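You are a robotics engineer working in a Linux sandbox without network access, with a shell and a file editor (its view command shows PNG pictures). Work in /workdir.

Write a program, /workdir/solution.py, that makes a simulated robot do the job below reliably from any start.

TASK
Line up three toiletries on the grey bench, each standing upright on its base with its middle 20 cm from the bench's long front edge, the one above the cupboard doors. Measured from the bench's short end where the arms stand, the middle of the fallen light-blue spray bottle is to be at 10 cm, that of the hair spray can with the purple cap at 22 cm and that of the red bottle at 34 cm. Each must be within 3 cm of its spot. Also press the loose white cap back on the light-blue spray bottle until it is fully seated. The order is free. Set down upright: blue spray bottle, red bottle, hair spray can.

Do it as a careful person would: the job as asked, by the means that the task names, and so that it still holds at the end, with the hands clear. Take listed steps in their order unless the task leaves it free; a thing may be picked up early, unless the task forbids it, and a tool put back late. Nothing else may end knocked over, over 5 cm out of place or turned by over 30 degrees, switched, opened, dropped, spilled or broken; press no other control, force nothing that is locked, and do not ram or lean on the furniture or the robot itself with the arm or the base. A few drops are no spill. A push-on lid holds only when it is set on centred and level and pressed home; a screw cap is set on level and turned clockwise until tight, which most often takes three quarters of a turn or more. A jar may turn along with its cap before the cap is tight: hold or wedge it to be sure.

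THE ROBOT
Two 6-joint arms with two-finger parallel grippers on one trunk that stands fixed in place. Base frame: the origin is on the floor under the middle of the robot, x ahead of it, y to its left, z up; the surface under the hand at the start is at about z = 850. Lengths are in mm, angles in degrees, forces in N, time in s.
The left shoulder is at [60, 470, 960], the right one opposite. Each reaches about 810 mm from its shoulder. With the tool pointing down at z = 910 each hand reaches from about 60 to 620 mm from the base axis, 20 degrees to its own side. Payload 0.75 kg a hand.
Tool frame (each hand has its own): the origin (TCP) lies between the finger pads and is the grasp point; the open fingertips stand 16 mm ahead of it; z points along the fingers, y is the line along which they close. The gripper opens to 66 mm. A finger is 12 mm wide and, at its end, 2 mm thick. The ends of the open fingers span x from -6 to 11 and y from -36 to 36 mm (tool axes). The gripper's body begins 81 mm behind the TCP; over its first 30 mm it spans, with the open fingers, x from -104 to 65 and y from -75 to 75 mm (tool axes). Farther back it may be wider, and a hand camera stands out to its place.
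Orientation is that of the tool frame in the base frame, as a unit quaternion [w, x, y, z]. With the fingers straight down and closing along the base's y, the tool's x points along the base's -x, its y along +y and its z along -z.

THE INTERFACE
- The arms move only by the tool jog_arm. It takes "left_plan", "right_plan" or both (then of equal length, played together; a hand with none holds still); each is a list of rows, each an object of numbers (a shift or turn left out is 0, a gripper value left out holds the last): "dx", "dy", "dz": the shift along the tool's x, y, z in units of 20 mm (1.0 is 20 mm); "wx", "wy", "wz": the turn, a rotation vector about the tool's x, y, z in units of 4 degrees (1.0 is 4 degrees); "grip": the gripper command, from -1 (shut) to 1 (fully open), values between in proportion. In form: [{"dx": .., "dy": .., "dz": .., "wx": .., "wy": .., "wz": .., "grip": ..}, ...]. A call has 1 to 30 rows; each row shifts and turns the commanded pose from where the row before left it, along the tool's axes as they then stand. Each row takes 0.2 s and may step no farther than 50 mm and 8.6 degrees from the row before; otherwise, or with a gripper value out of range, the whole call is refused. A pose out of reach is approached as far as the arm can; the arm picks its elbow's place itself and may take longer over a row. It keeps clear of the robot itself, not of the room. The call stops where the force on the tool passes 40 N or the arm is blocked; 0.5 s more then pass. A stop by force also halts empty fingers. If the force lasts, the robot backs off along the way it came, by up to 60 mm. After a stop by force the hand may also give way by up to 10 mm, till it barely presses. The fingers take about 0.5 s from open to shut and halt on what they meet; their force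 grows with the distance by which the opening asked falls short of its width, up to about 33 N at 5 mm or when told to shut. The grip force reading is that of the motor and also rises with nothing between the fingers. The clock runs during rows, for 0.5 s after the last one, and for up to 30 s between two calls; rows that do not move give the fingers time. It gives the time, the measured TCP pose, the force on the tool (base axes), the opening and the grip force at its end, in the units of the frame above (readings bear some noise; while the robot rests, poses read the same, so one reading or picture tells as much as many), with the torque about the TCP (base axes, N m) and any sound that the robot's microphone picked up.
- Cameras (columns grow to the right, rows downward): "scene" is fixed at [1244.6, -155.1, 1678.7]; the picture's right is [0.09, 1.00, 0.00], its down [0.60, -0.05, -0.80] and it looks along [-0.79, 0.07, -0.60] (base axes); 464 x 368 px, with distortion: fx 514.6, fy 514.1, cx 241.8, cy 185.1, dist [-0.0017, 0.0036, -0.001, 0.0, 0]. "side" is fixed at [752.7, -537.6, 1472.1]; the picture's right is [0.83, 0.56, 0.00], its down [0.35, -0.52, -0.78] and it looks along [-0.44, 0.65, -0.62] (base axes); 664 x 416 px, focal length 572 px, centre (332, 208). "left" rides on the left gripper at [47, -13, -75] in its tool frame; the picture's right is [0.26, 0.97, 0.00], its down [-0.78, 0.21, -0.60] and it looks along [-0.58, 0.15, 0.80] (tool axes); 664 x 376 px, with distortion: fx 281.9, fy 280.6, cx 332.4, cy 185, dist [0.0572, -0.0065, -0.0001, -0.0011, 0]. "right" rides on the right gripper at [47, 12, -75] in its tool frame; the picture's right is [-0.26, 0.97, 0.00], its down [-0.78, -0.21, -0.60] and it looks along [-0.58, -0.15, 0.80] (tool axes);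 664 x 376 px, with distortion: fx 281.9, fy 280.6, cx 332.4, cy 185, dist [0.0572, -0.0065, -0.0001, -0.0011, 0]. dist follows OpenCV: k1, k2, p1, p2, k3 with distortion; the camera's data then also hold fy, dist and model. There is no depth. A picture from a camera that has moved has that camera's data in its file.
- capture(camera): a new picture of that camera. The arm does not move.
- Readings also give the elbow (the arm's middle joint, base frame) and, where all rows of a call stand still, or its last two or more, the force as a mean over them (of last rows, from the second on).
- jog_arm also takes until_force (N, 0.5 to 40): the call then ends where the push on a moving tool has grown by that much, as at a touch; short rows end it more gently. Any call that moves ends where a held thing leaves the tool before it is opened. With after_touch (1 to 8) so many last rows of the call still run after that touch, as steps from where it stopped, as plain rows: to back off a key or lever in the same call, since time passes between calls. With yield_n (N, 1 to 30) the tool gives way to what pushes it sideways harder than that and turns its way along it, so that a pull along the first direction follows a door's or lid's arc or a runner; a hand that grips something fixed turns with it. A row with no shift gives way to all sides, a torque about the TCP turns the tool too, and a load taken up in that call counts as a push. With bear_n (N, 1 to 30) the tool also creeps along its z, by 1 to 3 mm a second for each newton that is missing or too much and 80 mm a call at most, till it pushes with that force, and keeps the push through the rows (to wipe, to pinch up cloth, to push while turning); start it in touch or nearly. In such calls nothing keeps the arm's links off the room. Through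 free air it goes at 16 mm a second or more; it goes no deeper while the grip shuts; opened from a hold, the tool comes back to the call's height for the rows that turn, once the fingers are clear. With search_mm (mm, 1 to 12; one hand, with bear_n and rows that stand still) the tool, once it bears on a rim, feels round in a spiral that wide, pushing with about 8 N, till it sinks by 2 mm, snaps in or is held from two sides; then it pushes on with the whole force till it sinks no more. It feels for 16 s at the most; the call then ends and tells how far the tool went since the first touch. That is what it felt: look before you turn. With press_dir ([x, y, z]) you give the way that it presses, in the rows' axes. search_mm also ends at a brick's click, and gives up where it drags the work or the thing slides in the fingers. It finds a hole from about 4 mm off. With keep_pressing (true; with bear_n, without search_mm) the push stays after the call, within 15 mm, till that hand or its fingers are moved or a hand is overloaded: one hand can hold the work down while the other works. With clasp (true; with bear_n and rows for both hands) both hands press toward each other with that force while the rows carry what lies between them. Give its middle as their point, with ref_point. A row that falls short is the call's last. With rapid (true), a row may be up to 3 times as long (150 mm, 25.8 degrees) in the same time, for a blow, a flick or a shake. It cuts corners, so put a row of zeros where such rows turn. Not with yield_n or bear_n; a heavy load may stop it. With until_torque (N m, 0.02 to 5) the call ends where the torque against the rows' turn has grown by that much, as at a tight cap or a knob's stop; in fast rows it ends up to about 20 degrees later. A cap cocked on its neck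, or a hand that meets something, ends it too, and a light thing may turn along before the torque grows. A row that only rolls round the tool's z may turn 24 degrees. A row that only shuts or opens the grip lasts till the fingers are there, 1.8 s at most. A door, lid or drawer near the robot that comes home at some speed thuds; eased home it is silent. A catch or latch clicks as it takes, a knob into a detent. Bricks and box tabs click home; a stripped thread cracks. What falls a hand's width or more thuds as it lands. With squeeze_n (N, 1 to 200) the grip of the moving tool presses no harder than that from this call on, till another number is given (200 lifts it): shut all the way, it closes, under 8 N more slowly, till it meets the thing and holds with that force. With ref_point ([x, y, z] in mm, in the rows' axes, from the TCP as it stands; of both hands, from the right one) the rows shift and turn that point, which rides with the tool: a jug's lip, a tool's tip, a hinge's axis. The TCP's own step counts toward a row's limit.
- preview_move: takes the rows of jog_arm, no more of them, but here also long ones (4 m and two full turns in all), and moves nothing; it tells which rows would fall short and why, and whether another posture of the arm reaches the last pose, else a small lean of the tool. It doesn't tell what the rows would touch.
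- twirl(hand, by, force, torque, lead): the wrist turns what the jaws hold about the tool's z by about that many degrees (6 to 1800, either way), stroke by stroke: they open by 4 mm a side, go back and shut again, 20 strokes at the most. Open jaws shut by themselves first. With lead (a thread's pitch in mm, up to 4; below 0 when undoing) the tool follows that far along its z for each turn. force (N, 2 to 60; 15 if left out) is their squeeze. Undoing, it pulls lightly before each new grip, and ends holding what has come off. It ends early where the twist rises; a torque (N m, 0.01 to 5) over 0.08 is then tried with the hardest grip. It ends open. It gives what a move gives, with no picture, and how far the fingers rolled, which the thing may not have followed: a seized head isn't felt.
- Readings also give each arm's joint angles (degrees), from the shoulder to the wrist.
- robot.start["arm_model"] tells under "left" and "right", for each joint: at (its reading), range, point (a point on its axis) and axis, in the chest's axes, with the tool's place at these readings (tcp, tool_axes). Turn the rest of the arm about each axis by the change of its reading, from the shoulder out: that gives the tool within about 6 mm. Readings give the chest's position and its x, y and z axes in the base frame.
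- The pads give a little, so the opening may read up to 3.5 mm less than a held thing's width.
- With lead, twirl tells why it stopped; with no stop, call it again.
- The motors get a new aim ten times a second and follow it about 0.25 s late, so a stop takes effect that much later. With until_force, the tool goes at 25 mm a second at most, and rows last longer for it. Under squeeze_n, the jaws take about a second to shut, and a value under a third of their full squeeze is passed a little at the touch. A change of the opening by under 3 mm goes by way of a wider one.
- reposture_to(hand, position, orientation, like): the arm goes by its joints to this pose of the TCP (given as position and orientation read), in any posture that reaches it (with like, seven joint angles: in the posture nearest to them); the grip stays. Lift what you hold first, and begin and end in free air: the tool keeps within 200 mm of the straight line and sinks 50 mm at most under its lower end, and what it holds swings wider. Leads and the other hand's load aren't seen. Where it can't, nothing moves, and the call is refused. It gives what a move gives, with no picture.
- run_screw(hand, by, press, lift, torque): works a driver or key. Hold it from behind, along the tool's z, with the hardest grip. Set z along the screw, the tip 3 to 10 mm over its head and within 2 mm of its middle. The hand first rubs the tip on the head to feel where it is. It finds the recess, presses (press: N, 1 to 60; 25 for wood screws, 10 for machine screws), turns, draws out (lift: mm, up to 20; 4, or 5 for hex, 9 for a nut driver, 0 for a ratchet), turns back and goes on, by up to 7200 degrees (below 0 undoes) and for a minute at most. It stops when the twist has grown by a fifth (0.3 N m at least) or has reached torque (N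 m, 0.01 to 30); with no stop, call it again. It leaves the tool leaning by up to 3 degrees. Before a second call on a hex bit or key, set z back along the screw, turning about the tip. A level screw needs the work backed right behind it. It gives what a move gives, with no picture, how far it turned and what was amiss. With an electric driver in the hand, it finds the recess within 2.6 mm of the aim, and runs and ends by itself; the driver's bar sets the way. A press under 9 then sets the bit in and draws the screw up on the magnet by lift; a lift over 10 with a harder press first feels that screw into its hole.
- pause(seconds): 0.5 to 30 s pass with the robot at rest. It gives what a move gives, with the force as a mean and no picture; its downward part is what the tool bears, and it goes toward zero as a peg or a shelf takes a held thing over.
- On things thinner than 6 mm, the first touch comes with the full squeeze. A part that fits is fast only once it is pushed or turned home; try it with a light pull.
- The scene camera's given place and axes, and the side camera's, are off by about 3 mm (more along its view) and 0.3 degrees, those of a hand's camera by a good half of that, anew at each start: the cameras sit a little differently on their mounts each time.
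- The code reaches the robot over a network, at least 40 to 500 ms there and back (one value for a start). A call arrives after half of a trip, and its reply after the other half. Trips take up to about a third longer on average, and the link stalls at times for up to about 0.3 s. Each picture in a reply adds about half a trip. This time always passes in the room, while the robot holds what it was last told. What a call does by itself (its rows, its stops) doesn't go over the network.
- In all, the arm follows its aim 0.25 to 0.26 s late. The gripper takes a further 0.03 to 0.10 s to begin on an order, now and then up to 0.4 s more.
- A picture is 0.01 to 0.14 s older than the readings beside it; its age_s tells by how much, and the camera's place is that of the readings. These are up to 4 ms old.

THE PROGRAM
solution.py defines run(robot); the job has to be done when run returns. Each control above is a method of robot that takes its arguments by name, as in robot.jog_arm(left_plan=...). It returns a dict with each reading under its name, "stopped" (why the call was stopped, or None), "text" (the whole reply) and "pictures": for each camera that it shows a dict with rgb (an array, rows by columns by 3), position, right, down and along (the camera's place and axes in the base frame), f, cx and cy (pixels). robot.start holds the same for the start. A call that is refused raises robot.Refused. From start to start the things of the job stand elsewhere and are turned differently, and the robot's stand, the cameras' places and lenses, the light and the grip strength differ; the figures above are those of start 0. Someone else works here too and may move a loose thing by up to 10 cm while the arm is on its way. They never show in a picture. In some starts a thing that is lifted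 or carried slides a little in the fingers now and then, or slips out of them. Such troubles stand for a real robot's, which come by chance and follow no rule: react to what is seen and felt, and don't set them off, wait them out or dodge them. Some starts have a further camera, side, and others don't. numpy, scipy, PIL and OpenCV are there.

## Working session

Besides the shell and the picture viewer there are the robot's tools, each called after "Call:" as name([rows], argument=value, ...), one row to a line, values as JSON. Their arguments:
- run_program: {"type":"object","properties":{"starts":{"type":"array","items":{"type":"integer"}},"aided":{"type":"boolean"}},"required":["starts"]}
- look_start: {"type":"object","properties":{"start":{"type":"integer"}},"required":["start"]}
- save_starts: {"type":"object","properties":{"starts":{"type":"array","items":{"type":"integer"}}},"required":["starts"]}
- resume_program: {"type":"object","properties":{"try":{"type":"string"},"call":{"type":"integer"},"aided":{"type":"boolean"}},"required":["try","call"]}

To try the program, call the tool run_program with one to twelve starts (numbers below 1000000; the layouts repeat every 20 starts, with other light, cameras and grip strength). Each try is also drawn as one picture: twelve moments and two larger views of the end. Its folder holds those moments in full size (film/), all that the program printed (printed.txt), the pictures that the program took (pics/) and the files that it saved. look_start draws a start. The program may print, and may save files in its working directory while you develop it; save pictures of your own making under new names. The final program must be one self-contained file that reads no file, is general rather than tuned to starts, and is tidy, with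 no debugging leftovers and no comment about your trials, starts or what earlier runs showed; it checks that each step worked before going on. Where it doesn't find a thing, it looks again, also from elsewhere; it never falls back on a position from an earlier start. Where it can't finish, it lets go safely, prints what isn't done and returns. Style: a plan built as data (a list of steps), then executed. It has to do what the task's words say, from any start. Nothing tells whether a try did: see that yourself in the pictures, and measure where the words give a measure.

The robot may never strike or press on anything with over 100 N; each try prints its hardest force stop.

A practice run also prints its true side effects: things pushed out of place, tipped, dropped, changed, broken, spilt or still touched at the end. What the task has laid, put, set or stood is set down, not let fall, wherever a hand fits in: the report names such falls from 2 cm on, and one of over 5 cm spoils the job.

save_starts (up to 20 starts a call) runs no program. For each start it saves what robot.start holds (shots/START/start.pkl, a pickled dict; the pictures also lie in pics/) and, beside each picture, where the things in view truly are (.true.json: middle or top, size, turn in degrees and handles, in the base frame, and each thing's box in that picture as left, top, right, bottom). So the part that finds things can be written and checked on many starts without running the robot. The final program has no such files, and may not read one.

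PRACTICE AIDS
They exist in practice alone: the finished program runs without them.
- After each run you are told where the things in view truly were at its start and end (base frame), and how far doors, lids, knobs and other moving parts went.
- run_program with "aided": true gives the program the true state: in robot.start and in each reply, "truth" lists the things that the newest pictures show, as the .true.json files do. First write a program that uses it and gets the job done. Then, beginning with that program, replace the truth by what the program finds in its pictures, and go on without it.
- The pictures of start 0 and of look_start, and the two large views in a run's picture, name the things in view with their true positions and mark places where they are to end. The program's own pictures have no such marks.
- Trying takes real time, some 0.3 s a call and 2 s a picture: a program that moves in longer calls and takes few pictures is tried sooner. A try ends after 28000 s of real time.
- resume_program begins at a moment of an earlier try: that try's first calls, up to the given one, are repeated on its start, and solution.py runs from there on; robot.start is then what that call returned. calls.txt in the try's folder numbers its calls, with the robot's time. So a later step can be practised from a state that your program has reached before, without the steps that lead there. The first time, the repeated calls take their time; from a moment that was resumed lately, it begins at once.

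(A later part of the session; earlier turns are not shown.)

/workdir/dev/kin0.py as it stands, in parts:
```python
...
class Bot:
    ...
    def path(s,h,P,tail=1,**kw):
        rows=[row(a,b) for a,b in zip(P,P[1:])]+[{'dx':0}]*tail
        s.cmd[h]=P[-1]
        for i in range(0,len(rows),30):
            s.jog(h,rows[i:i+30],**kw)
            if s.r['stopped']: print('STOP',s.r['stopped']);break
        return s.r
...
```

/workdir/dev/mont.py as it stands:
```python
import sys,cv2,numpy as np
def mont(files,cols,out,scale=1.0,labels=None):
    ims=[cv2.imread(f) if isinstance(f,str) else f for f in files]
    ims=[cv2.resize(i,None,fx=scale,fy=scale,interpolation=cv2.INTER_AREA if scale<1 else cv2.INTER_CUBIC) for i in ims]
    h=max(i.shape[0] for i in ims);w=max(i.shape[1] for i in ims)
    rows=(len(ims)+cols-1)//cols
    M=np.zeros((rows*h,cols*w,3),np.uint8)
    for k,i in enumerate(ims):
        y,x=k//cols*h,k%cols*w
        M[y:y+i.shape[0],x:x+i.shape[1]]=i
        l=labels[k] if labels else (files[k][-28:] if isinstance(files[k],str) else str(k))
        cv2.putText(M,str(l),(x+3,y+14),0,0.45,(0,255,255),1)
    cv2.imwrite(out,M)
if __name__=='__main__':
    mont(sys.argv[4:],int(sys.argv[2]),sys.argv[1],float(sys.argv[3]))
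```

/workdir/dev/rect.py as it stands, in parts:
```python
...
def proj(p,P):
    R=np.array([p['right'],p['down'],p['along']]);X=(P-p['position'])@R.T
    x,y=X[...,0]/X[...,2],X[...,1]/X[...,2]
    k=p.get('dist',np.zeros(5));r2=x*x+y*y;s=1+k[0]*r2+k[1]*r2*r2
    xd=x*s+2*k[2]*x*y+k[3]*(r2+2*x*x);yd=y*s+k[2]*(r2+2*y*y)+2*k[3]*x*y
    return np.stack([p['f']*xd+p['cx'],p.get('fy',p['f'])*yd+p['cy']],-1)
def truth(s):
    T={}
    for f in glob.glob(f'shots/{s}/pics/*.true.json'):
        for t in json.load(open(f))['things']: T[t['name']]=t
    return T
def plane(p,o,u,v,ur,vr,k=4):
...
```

View /workdir/pics/m.png

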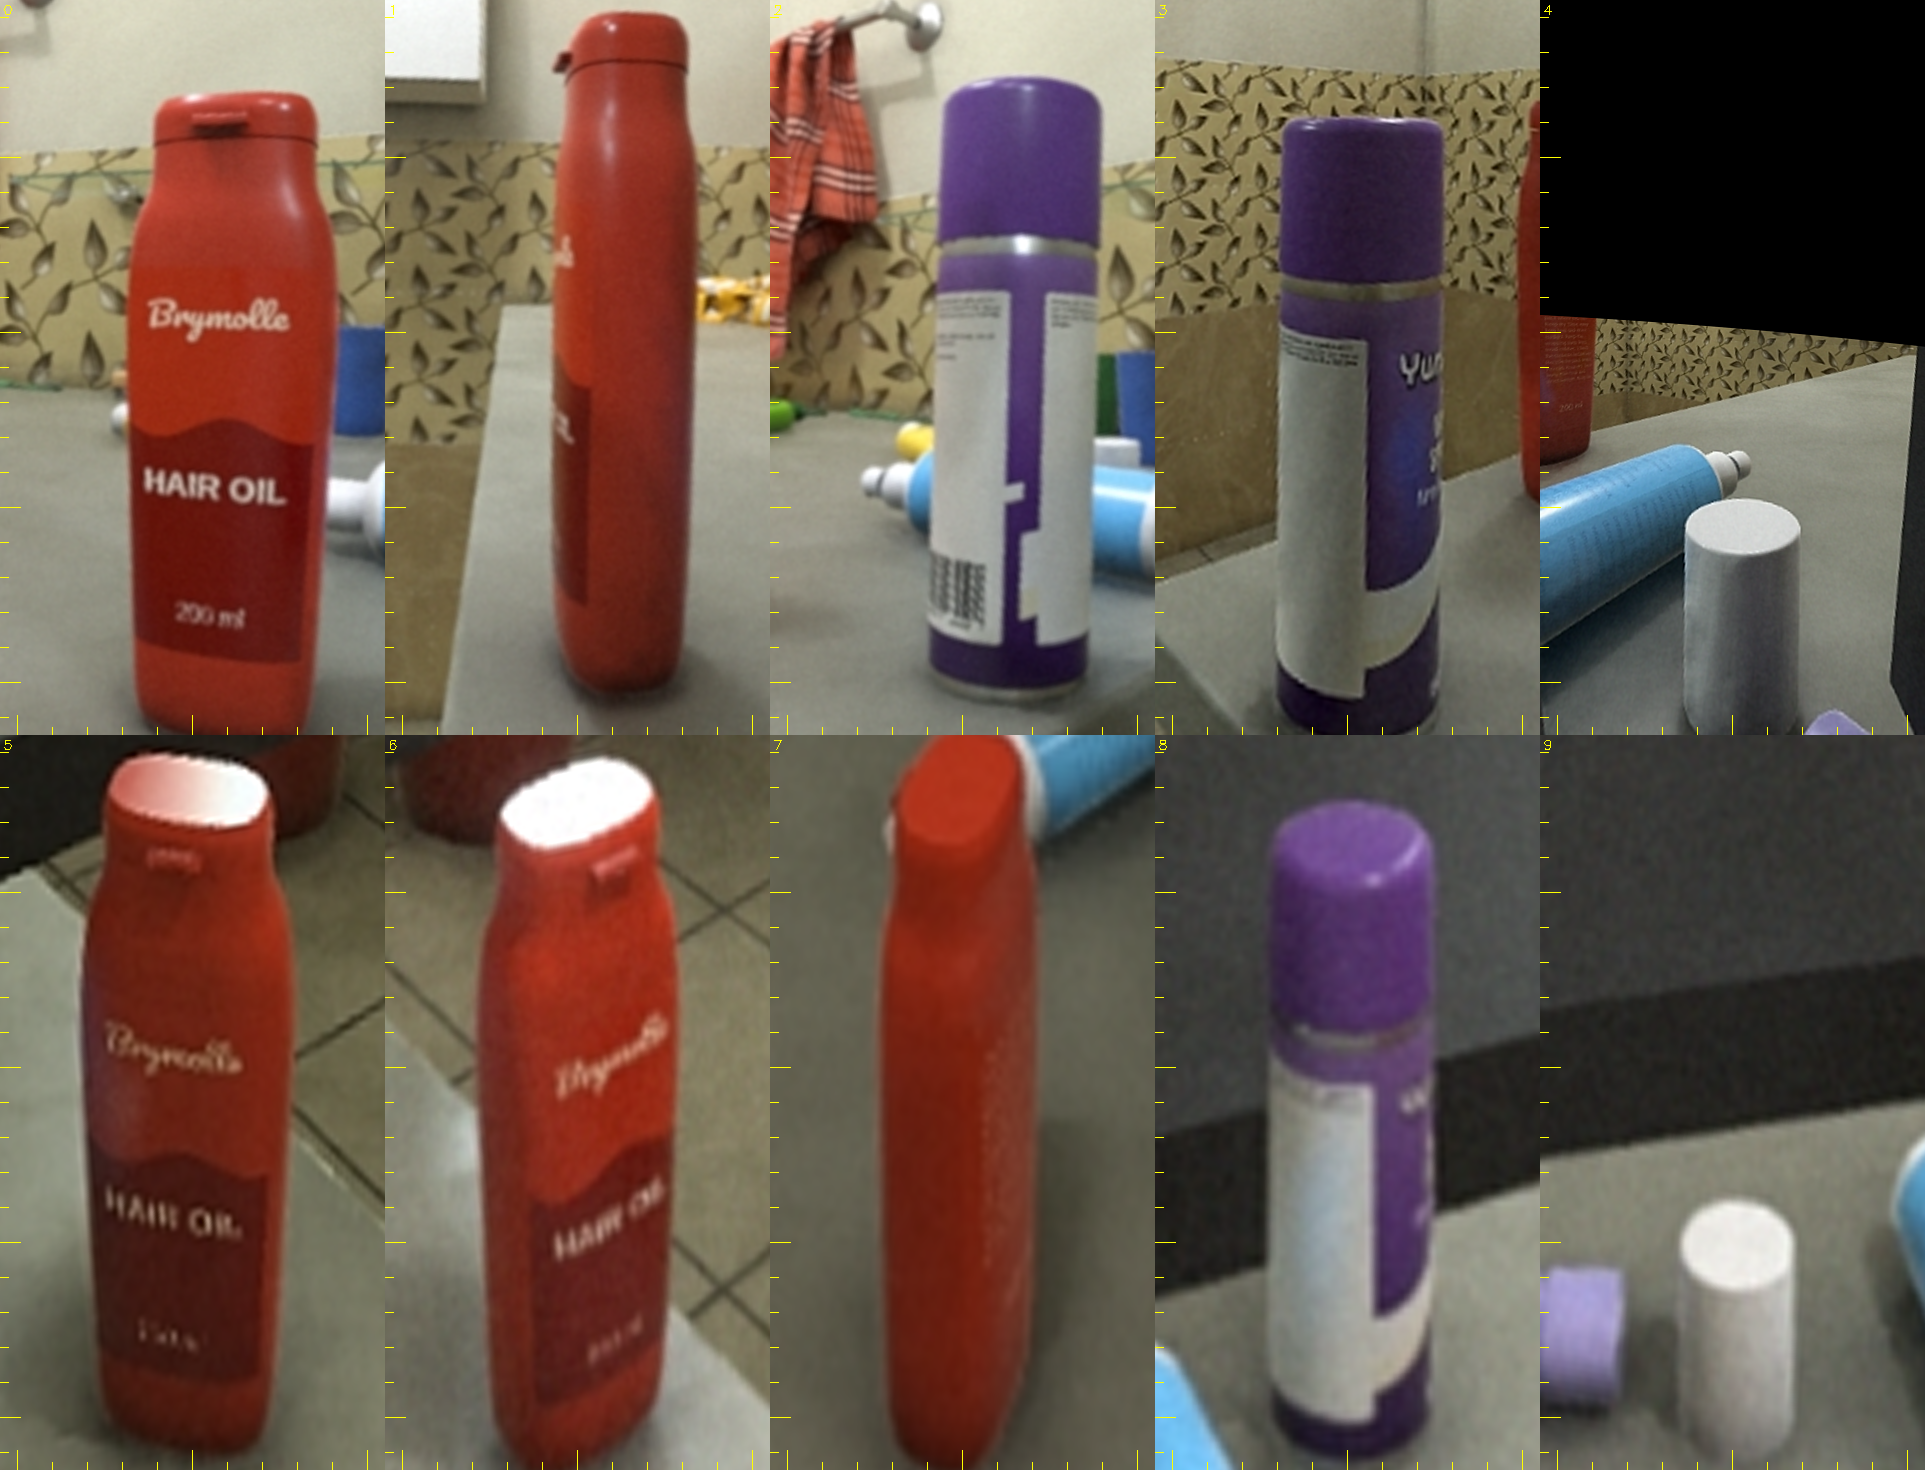

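```bash
cd /workdir; cat > dev/t.py <<'E'
import sys;sys.path.insert(0,'dev')
from rect import *
from kin0 import *
D=pickle.load(open('runs/003_start0/data.pkl','rb'))
P=[r['pictures'][c] for c,r in D['pics']]
def tool(i):
    p=P[i];Rc=np.array([p['right'],p['down'],p['along']]).T
    M=np.array([[-0.26,0.97,0],[-0.78,-0.21,-0.6],[-0.58,-0.15,0.8]]).T
    R=Rc@np.linalg.inv(M);return R,p['position']-R@[47,12,-75]
ims=[]
for i,j,ax in[(18,19,0),(22,23,1),(26,27,0),(18,20,1),(22,24,0),(26,29,0)]:
    R,o=tool(i);im=plane(P[j],o,R[:,ax],R[:,2],(-125,125),(-260,40),2.4)
    ims.append(np.uint8(255*(im/255.)**0.55))
mont(ims,3,'pics/m.png')
E
python3 dev/t.py
```

```text
(no output)
```

View /workdir/pics/m.png

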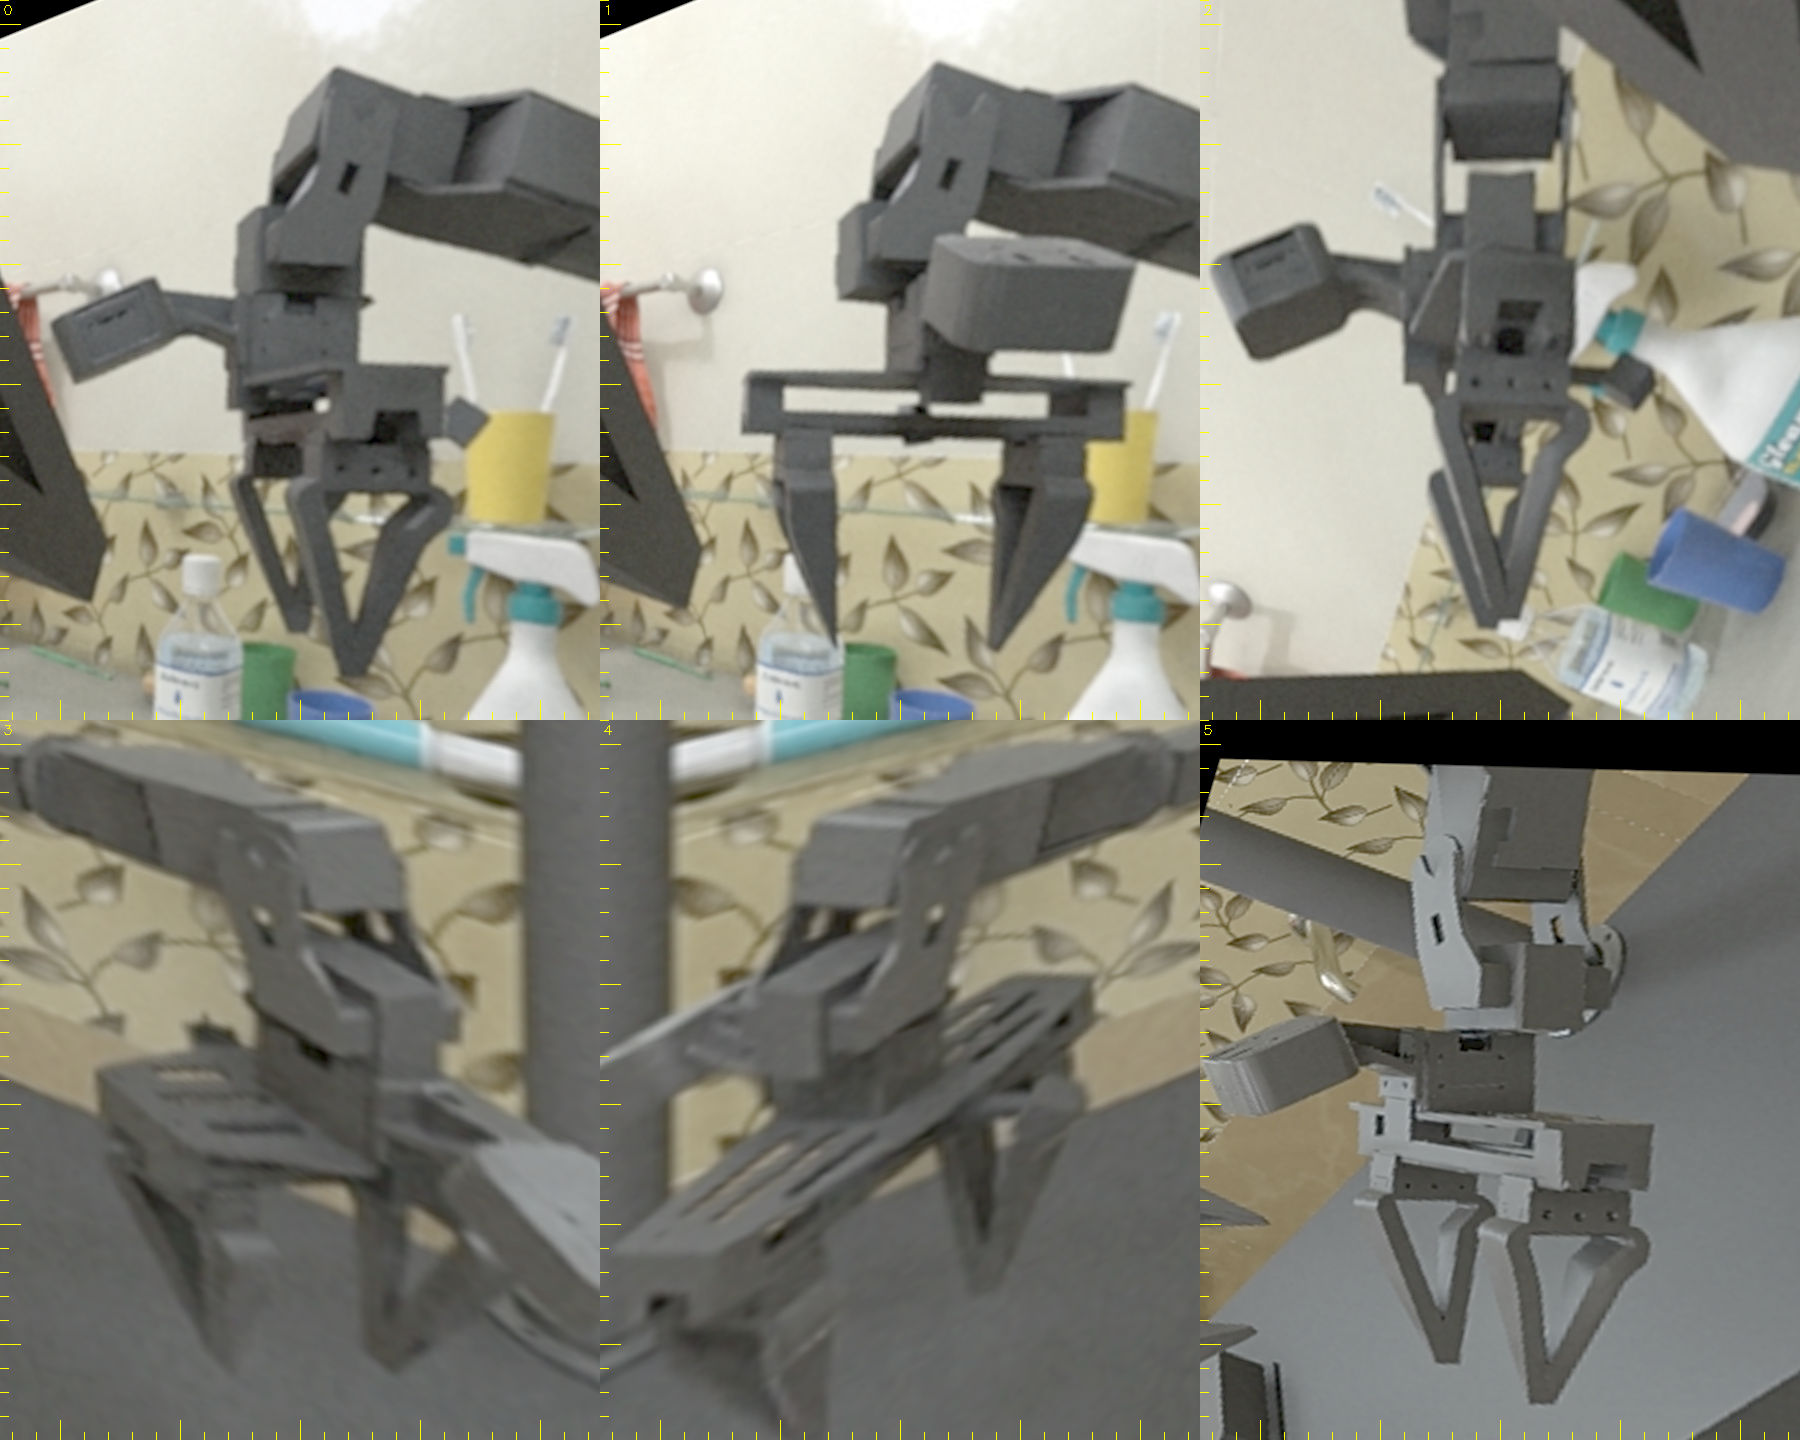

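```bash
cd /workdir
cat > dev/p1_geom.py <<'E'
"""Line up three toiletries on the bench and press the cap back on the spray bottle.

Things are found by fitting outline models to the pictures. Grasps and paths are chosen
against a collision model, and every grasp is aimed with the hand's own camera.
Lengths are in mm, angles in degrees, poses are 4 x 4 matrices in the base frame.
"""
import math
from collections import namedtuple

import cv2
import numpy as np
from scipy.spatial import ConvexHull
from scipy.spatial.transform import Rotation

BENCH_Z = 850.0
UP = np.array([0.0, 0.0, 1.0])


# ---------------------------------------------------------------- geometry

def unit(v):
    return v / np.maximum(np.linalg.norm(v, axis=-1, keepdims=True), 1e-9)


def wrap(angle):
    return (angle + 180.0) % 360.0 - 180.0


def ramp(x, zero, one):
    return np.clip((x - zero) / (one - zero), 0.0, 1.0)


def rotation(vector):
    return Rotation.from_rotvec(np.radians(vector)).as_matrix()


def rotation_vector(matrix):
    return np.degrees(Rotation.from_matrix(matrix).as_rotvec())


def about_y(angle):
    c, s = math.cos(math.radians(angle)), math.sin(math.radians(angle))
    return np.array([[c, 0.0, s], [0.0, 1.0, 0.0], [-s, 0.0, c]])


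def about_z(angle):
    c, s = math.cos(math.radians(angle)), math.sin(math.radians(angle))
    return np.array([[c, -s, 0.0], [s, c, 0.0], [0.0, 0.0, 1.0]])


def turn_between(a, b):
    """The shortest rotation that takes the unit vector a to the unit vector b."""
    axis = np.cross(a, b)
    return rotation(unit(axis) * math.degrees(math.atan2(np.linalg.norm(axis), a @ b)))


def angle_between(a, b):
    return math.degrees(math.acos(np.clip(a @ b, -1.0, 1.0)))


def heading(v):
    return math.degrees(math.atan2(v[1], v[0]))


def make_pose(matrix, position):
    pose = np.eye(4)
    pose[:3, :3], pose[:3, 3] = matrix, position
    return pose


def inverse(pose):
    return make_pose(pose[:3, :3].T, -pose[:3, :3].T @ pose[:3, 3])


def apply(pose, points):
    return np.asarray(points, float) @ pose[:3, :3].T + pose[:3, 3]


def shifted(pose, shift):
    return make_pose(pose[:3, :3], pose[:3, 3] + shift)


def turned(pose, matrix, pivot):
    return make_pose(matrix @ pose[:3, :3], pivot + matrix @ (pose[:3, 3] - pivot))


def gap(a, b):
    """Distance and angle from one pose to another."""
    cosine = (np.sum(a[:3, :3] * b[:3, :3]) - 1.0) / 2.0
    return np.linalg.norm(a[:3, 3] - b[:3, 3]), math.degrees(math.acos(np.clip(cosine, -1.0, 1.0)))


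def straight_line(a, b, step_mm, step_deg):
    """Poses from a (left out) to b."""
    distance, angle = gap(a, b)
    count = max(1, math.ceil(max(distance / step_mm, angle / step_deg)))
    turn = rotation_vector(a[:3, :3].T @ b[:3, :3])
    return [make_pose(a[:3, :3] @ rotation(t * turn), (1 - t) * a[:3, 3] + t * b[:3, 3])
            for t in np.arange(1, count + 1) / count]


def aim(yaw, pitch):
    """Tool axes: fingers toward yaw, pitched down by pitch, closing level, camera underneath."""
    return about_z(yaw) @ about_y(90.0 + pitch)


# ---------------------------------------------------------------- the robot's body

class Hull:
    """A convex part, kept as its planes and as points along its edges."""

    def __init__(self, near, far, spacing=18.0):
        """near and far are rectangles (x0, x1, y0, y1, z)."""
        rings = [np.array([(x0, y0, z), (x1, y0, z), (x1, y1, z), (x0, y1, z)], float)
                 for x0, x1, y0, y1, z in (near, far)]
        self.planes = ConvexHull(np.vstack(rings)).equations
        edges = list(zip(*rings)) + [(r[i], r[i - 1]) for r in rings for i in range(4)]
        points = [np.linspace(a, b, 2 + int(np.linalg.norm(a - b) / spacing)) for a, b in edges]
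        self.points = np.unique(np.vstack(points).round(2), axis=0)

    def hides(self, eye, points, margin):
        """Which of the rays from the eye to the points (own axes) pass through the part."""
        start = self.planes[:, :3] @ eye + self.planes[:, 3] - margin
        slope = (points - eye) @ self.planes[:, :3].T
        with np.errstate(divide="ignore", invalid="ignore"):
            crossing = -start / slope
        enter = np.where(slope < 0, crossing, 0.0).max(axis=1)
        leave = np.where(slope >= 0, crossing, 1.0).min(axis=1)
        return (np.maximum(enter, 0.0) < np.minimum(leave, 1.0))


def box(x0, x1, y0, y1, z0, z1, spacing=18.0):
    return Hull((x0, x1, y0, y1, z0), (x0, x1, y0, y1, z1), spacing)


FULL_OPENING = 66.0
FINGER = [Hull((-6, 7, 0, 2, 16), (-23, 34, 0, 25, -52), 12.0), box(-23, 30, 0, 25, -81, -52)]
HAND = [box(-24, 24, -78, 78, -107, -81), box(-32, 24, -24, 24, -150, -107),
        box(-105, -32, -23, 23, -143, -99), box(-42, 30, -34, 34, -228, -150)]
HAND_CAMERA = box(24, 65, -22, 22, -94, -72)
FOREARM = box(-26, 26, -34, 34, -20, 300, 30.0)
UPPER_ARM = box(-25, 70, -34, 34, 60, 325, 40.0)
LINK_POINTS = np.vstack([part.points for part in HAND + [HAND_CAMERA]])
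FINGER_POINTS = np.vstack([part.points for part in FINGER])


class Kinematics:
    """Closed-form model of one six-joint arm with a spherical wrist."""

    ELBOW = np.array([60.0, 0.0, 300.0])
    FOREARM = 300.0
    TOOL = 200.0
    MOVING = [0, 1, 3, 4, 5, 6]

    def __init__(self, model, chest):
        self.shoulder = np.array(chest) + model["point"][1]
        self.sign = math.copysign(1.0, model["axis"][0][2])
        self.limits = np.array(model["range"])[self.MOVING]

    def frames(self, q):
        """Poses of the upper arm, the forearm and the tool."""
        upper = about_z(self.sign * q[0]) @ about_y(q[1])
        fore = upper @ about_y(q[2]) @ about_z(self.sign * q[3])
        tool = fore @ about_y(q[4]) @ about_z(self.sign * q[5])
        elbow = self.shoulder + upper @ self.ELBOW
        tcp = elbow + self.FOREARM * fore[:, 2] + self.TOOL * tool[:, 2]
        return make_pose(upper, self.shoulder), make_pose(fore, elbow), make_pose(tool, tcp)

    def tool(self, q):
        return self.frames(q)[2]

    def spare_reach(self, pose):
        wrist = pose[:3, 3] - self.TOOL * pose[:3, 2] - self.shoulder
        return np.linalg.norm(self.ELBOW) + self.FOREARM - np.linalg.norm(wrist)

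    def postures(self, pose, margin=3.0):
        """The joint angles that give this tool pose: none, one or two sets."""
        wrist = pose[:3, 3] - self.TOOL * pose[:3, 2] - self.shoulder
        a, b, d = np.linalg.norm(self.ELBOW), self.FOREARM, np.linalg.norm(wrist)
        if not 100.0 < d < a + b - 0.5:
            return []
        offset = math.degrees(math.atan2(self.ELBOW[0], self.ELBOW[2]))
        waist = heading(wrist)
        lean = angle_between(wrist / d, UP) - math.degrees(math.acos((a * a + d * d - b * b) / (2 * a * d)))
        bend = 180.0 - math.degrees(math.acos((a * a + b * b - d * d) / (2 * a * b)))
        m = (about_z(waist) @ about_y(lean + bend)).T @ pose[:3, :3]
        roll, pitch, spin = heading(m[:, 2]), angle_between(m[:, 2], UP), heading((-m[2, 0], m[2, 1]))
        found = [np.array([self.sign * waist, lean - offset, bend + offset, wrap(self.sign * roll + flip),
                           -pitch if flip else pitch, wrap(self.sign * spin + flip)]) for flip in (0, 180)]
        return [q for q in found
                if np.all(q > self.limits[:, 0] + margin) and np.all(q < self.limits[:, 1] - margin)]

    def nearest_posture(self, pose, q, margin=3.0):
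        return min(self.postures(pose, margin), key=lambda other: np.abs(other - q).sum(), default=None)

    def parts(self, q, opening):
        """(pose, hull) of each convex part; the hand camera is left out."""
        upper, fore, tool = self.frames(q)
        sides = [tool @ make_pose(np.diag([1.0, s, 1.0]), (0.0, s * opening / 2, 0.0)) for s in (1, -1)]
        return ([(upper, UPPER_ARM), (fore, FOREARM)] + [(tool, part) for part in HAND]
                + [(side, part) for side in sides for part in FINGER])

    def points(self, q, opening):
        """Points on the arm's surface: those of the links, and those of the fingers."""
        upper, fore, tool = self.frames(q)
        finger = FINGER_POINTS + (0.0, opening / 2, 0.0)
        links = [apply(upper, UPPER_ARM.points), apply(fore, FOREARM.points), apply(tool, LINK_POINTS)]
        return np.vstack(links), apply(tool, np.vstack([finger, finger * (1, -1, 1)]))


E
cat > dev/t.py <<'E'
import sys;sys.path.insert(0,'dev')
from rect import *
np.set_printoptions(precision=2,suppress=True,linewidth=200)
S={k:[] for k in['red','purple','blue','gel','captop','capside','bench']}
for s in range(20):
    T=truth(s)
    for c,p in pickle.load(open(f'shots/{s}/start.pkl','rb'))['pictures'].items():
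        if c not in('scene','side'):continue
        hsv=cv2.cvtColor(cv2.GaussianBlur(p['rgb'].astype(np.float32)/255,(0,0),1),cv2.COLOR_RGB2HSV)
        for k,n,d in[('red','hair oil bottle',(0,0,40)),('purple','hair spray can',(0,0,75)),('blue','face mist bottle',(-20,0,0)),('gel','hair gel bottle',(0,0,8)),('captop','spray cap',(0,0,25)),('capside','spray cap',(0,0,-14)),('bench','spray cap',(150,-30,-24))]:
            u,v=proj(p,np.array(T[n]['centre'])+d).round().astype(int)
            if 0<=v<hsv.shape[0] and 0<=u<hsv.shape[1]:S[k].append(hsv[v,u])
for k,v in S.items():
    v=np.array(v)
    if k=='red':v[:,0]=(v[:,0]+180)%360-180
    print(k,[np.percentile(v[:,i],[0,8,50,92,100]) for i in range(3)])
E
python3 dev/t.py
```

```text
red [array([ 4.18,  7.26,  9.19,  9.99, 11.23]), array([0.66, 0.75, 0.82, 0.87, 0.87]), array([0.32, 0.36, 0.45, 0.61, 0.81])]
purple [array([ 64.44, 264.77, 271.45, 279.16, 286.2 ]), array([0.  , 0.32, 0.46, 0.53, 0.56]), array([0.21, 0.33, 0.45, 0.55, 0.61])]
blue [array([  5.98, 199.27, 202.56, 204.64, 215.42]), array([0.27, 0.52, 0.57, 0.62, 0.85]), array([0.43, 0.6 , 0.74, 0.89, 1.  ])]
gel [array([229.87, 240.26, 245.99, 251.71, 261.11]), array([0.22, 0.24, 0.27, 0.31, 0.37]), array([0.48, 0.58, 0.69, 0.81, 0.95])]
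captop [array([ 30.68,  35.43,  61.27, 200.35, 239.84]), array([0.  , 0.01, 0.04, 0.09, 0.15]), array([0.61, 0.63, 0.78, 0.88, 0.96])]
capside [array([ 31.5 ,  36.93,  58.22, 191.57, 242.72]), array([0.02, 0.03, 0.07, 0.15, 0.19]), array([0.32, 0.37, 0.44, 0.57, 0.63])]
bench [array([43.72, 48.73, 61.01, 80.21, 87.33]), array([0.04, 0.09, 0.14, 0.2 , 0.26]), array([0.32, 0.33, 0.41, 0.51, 0.56])]
```

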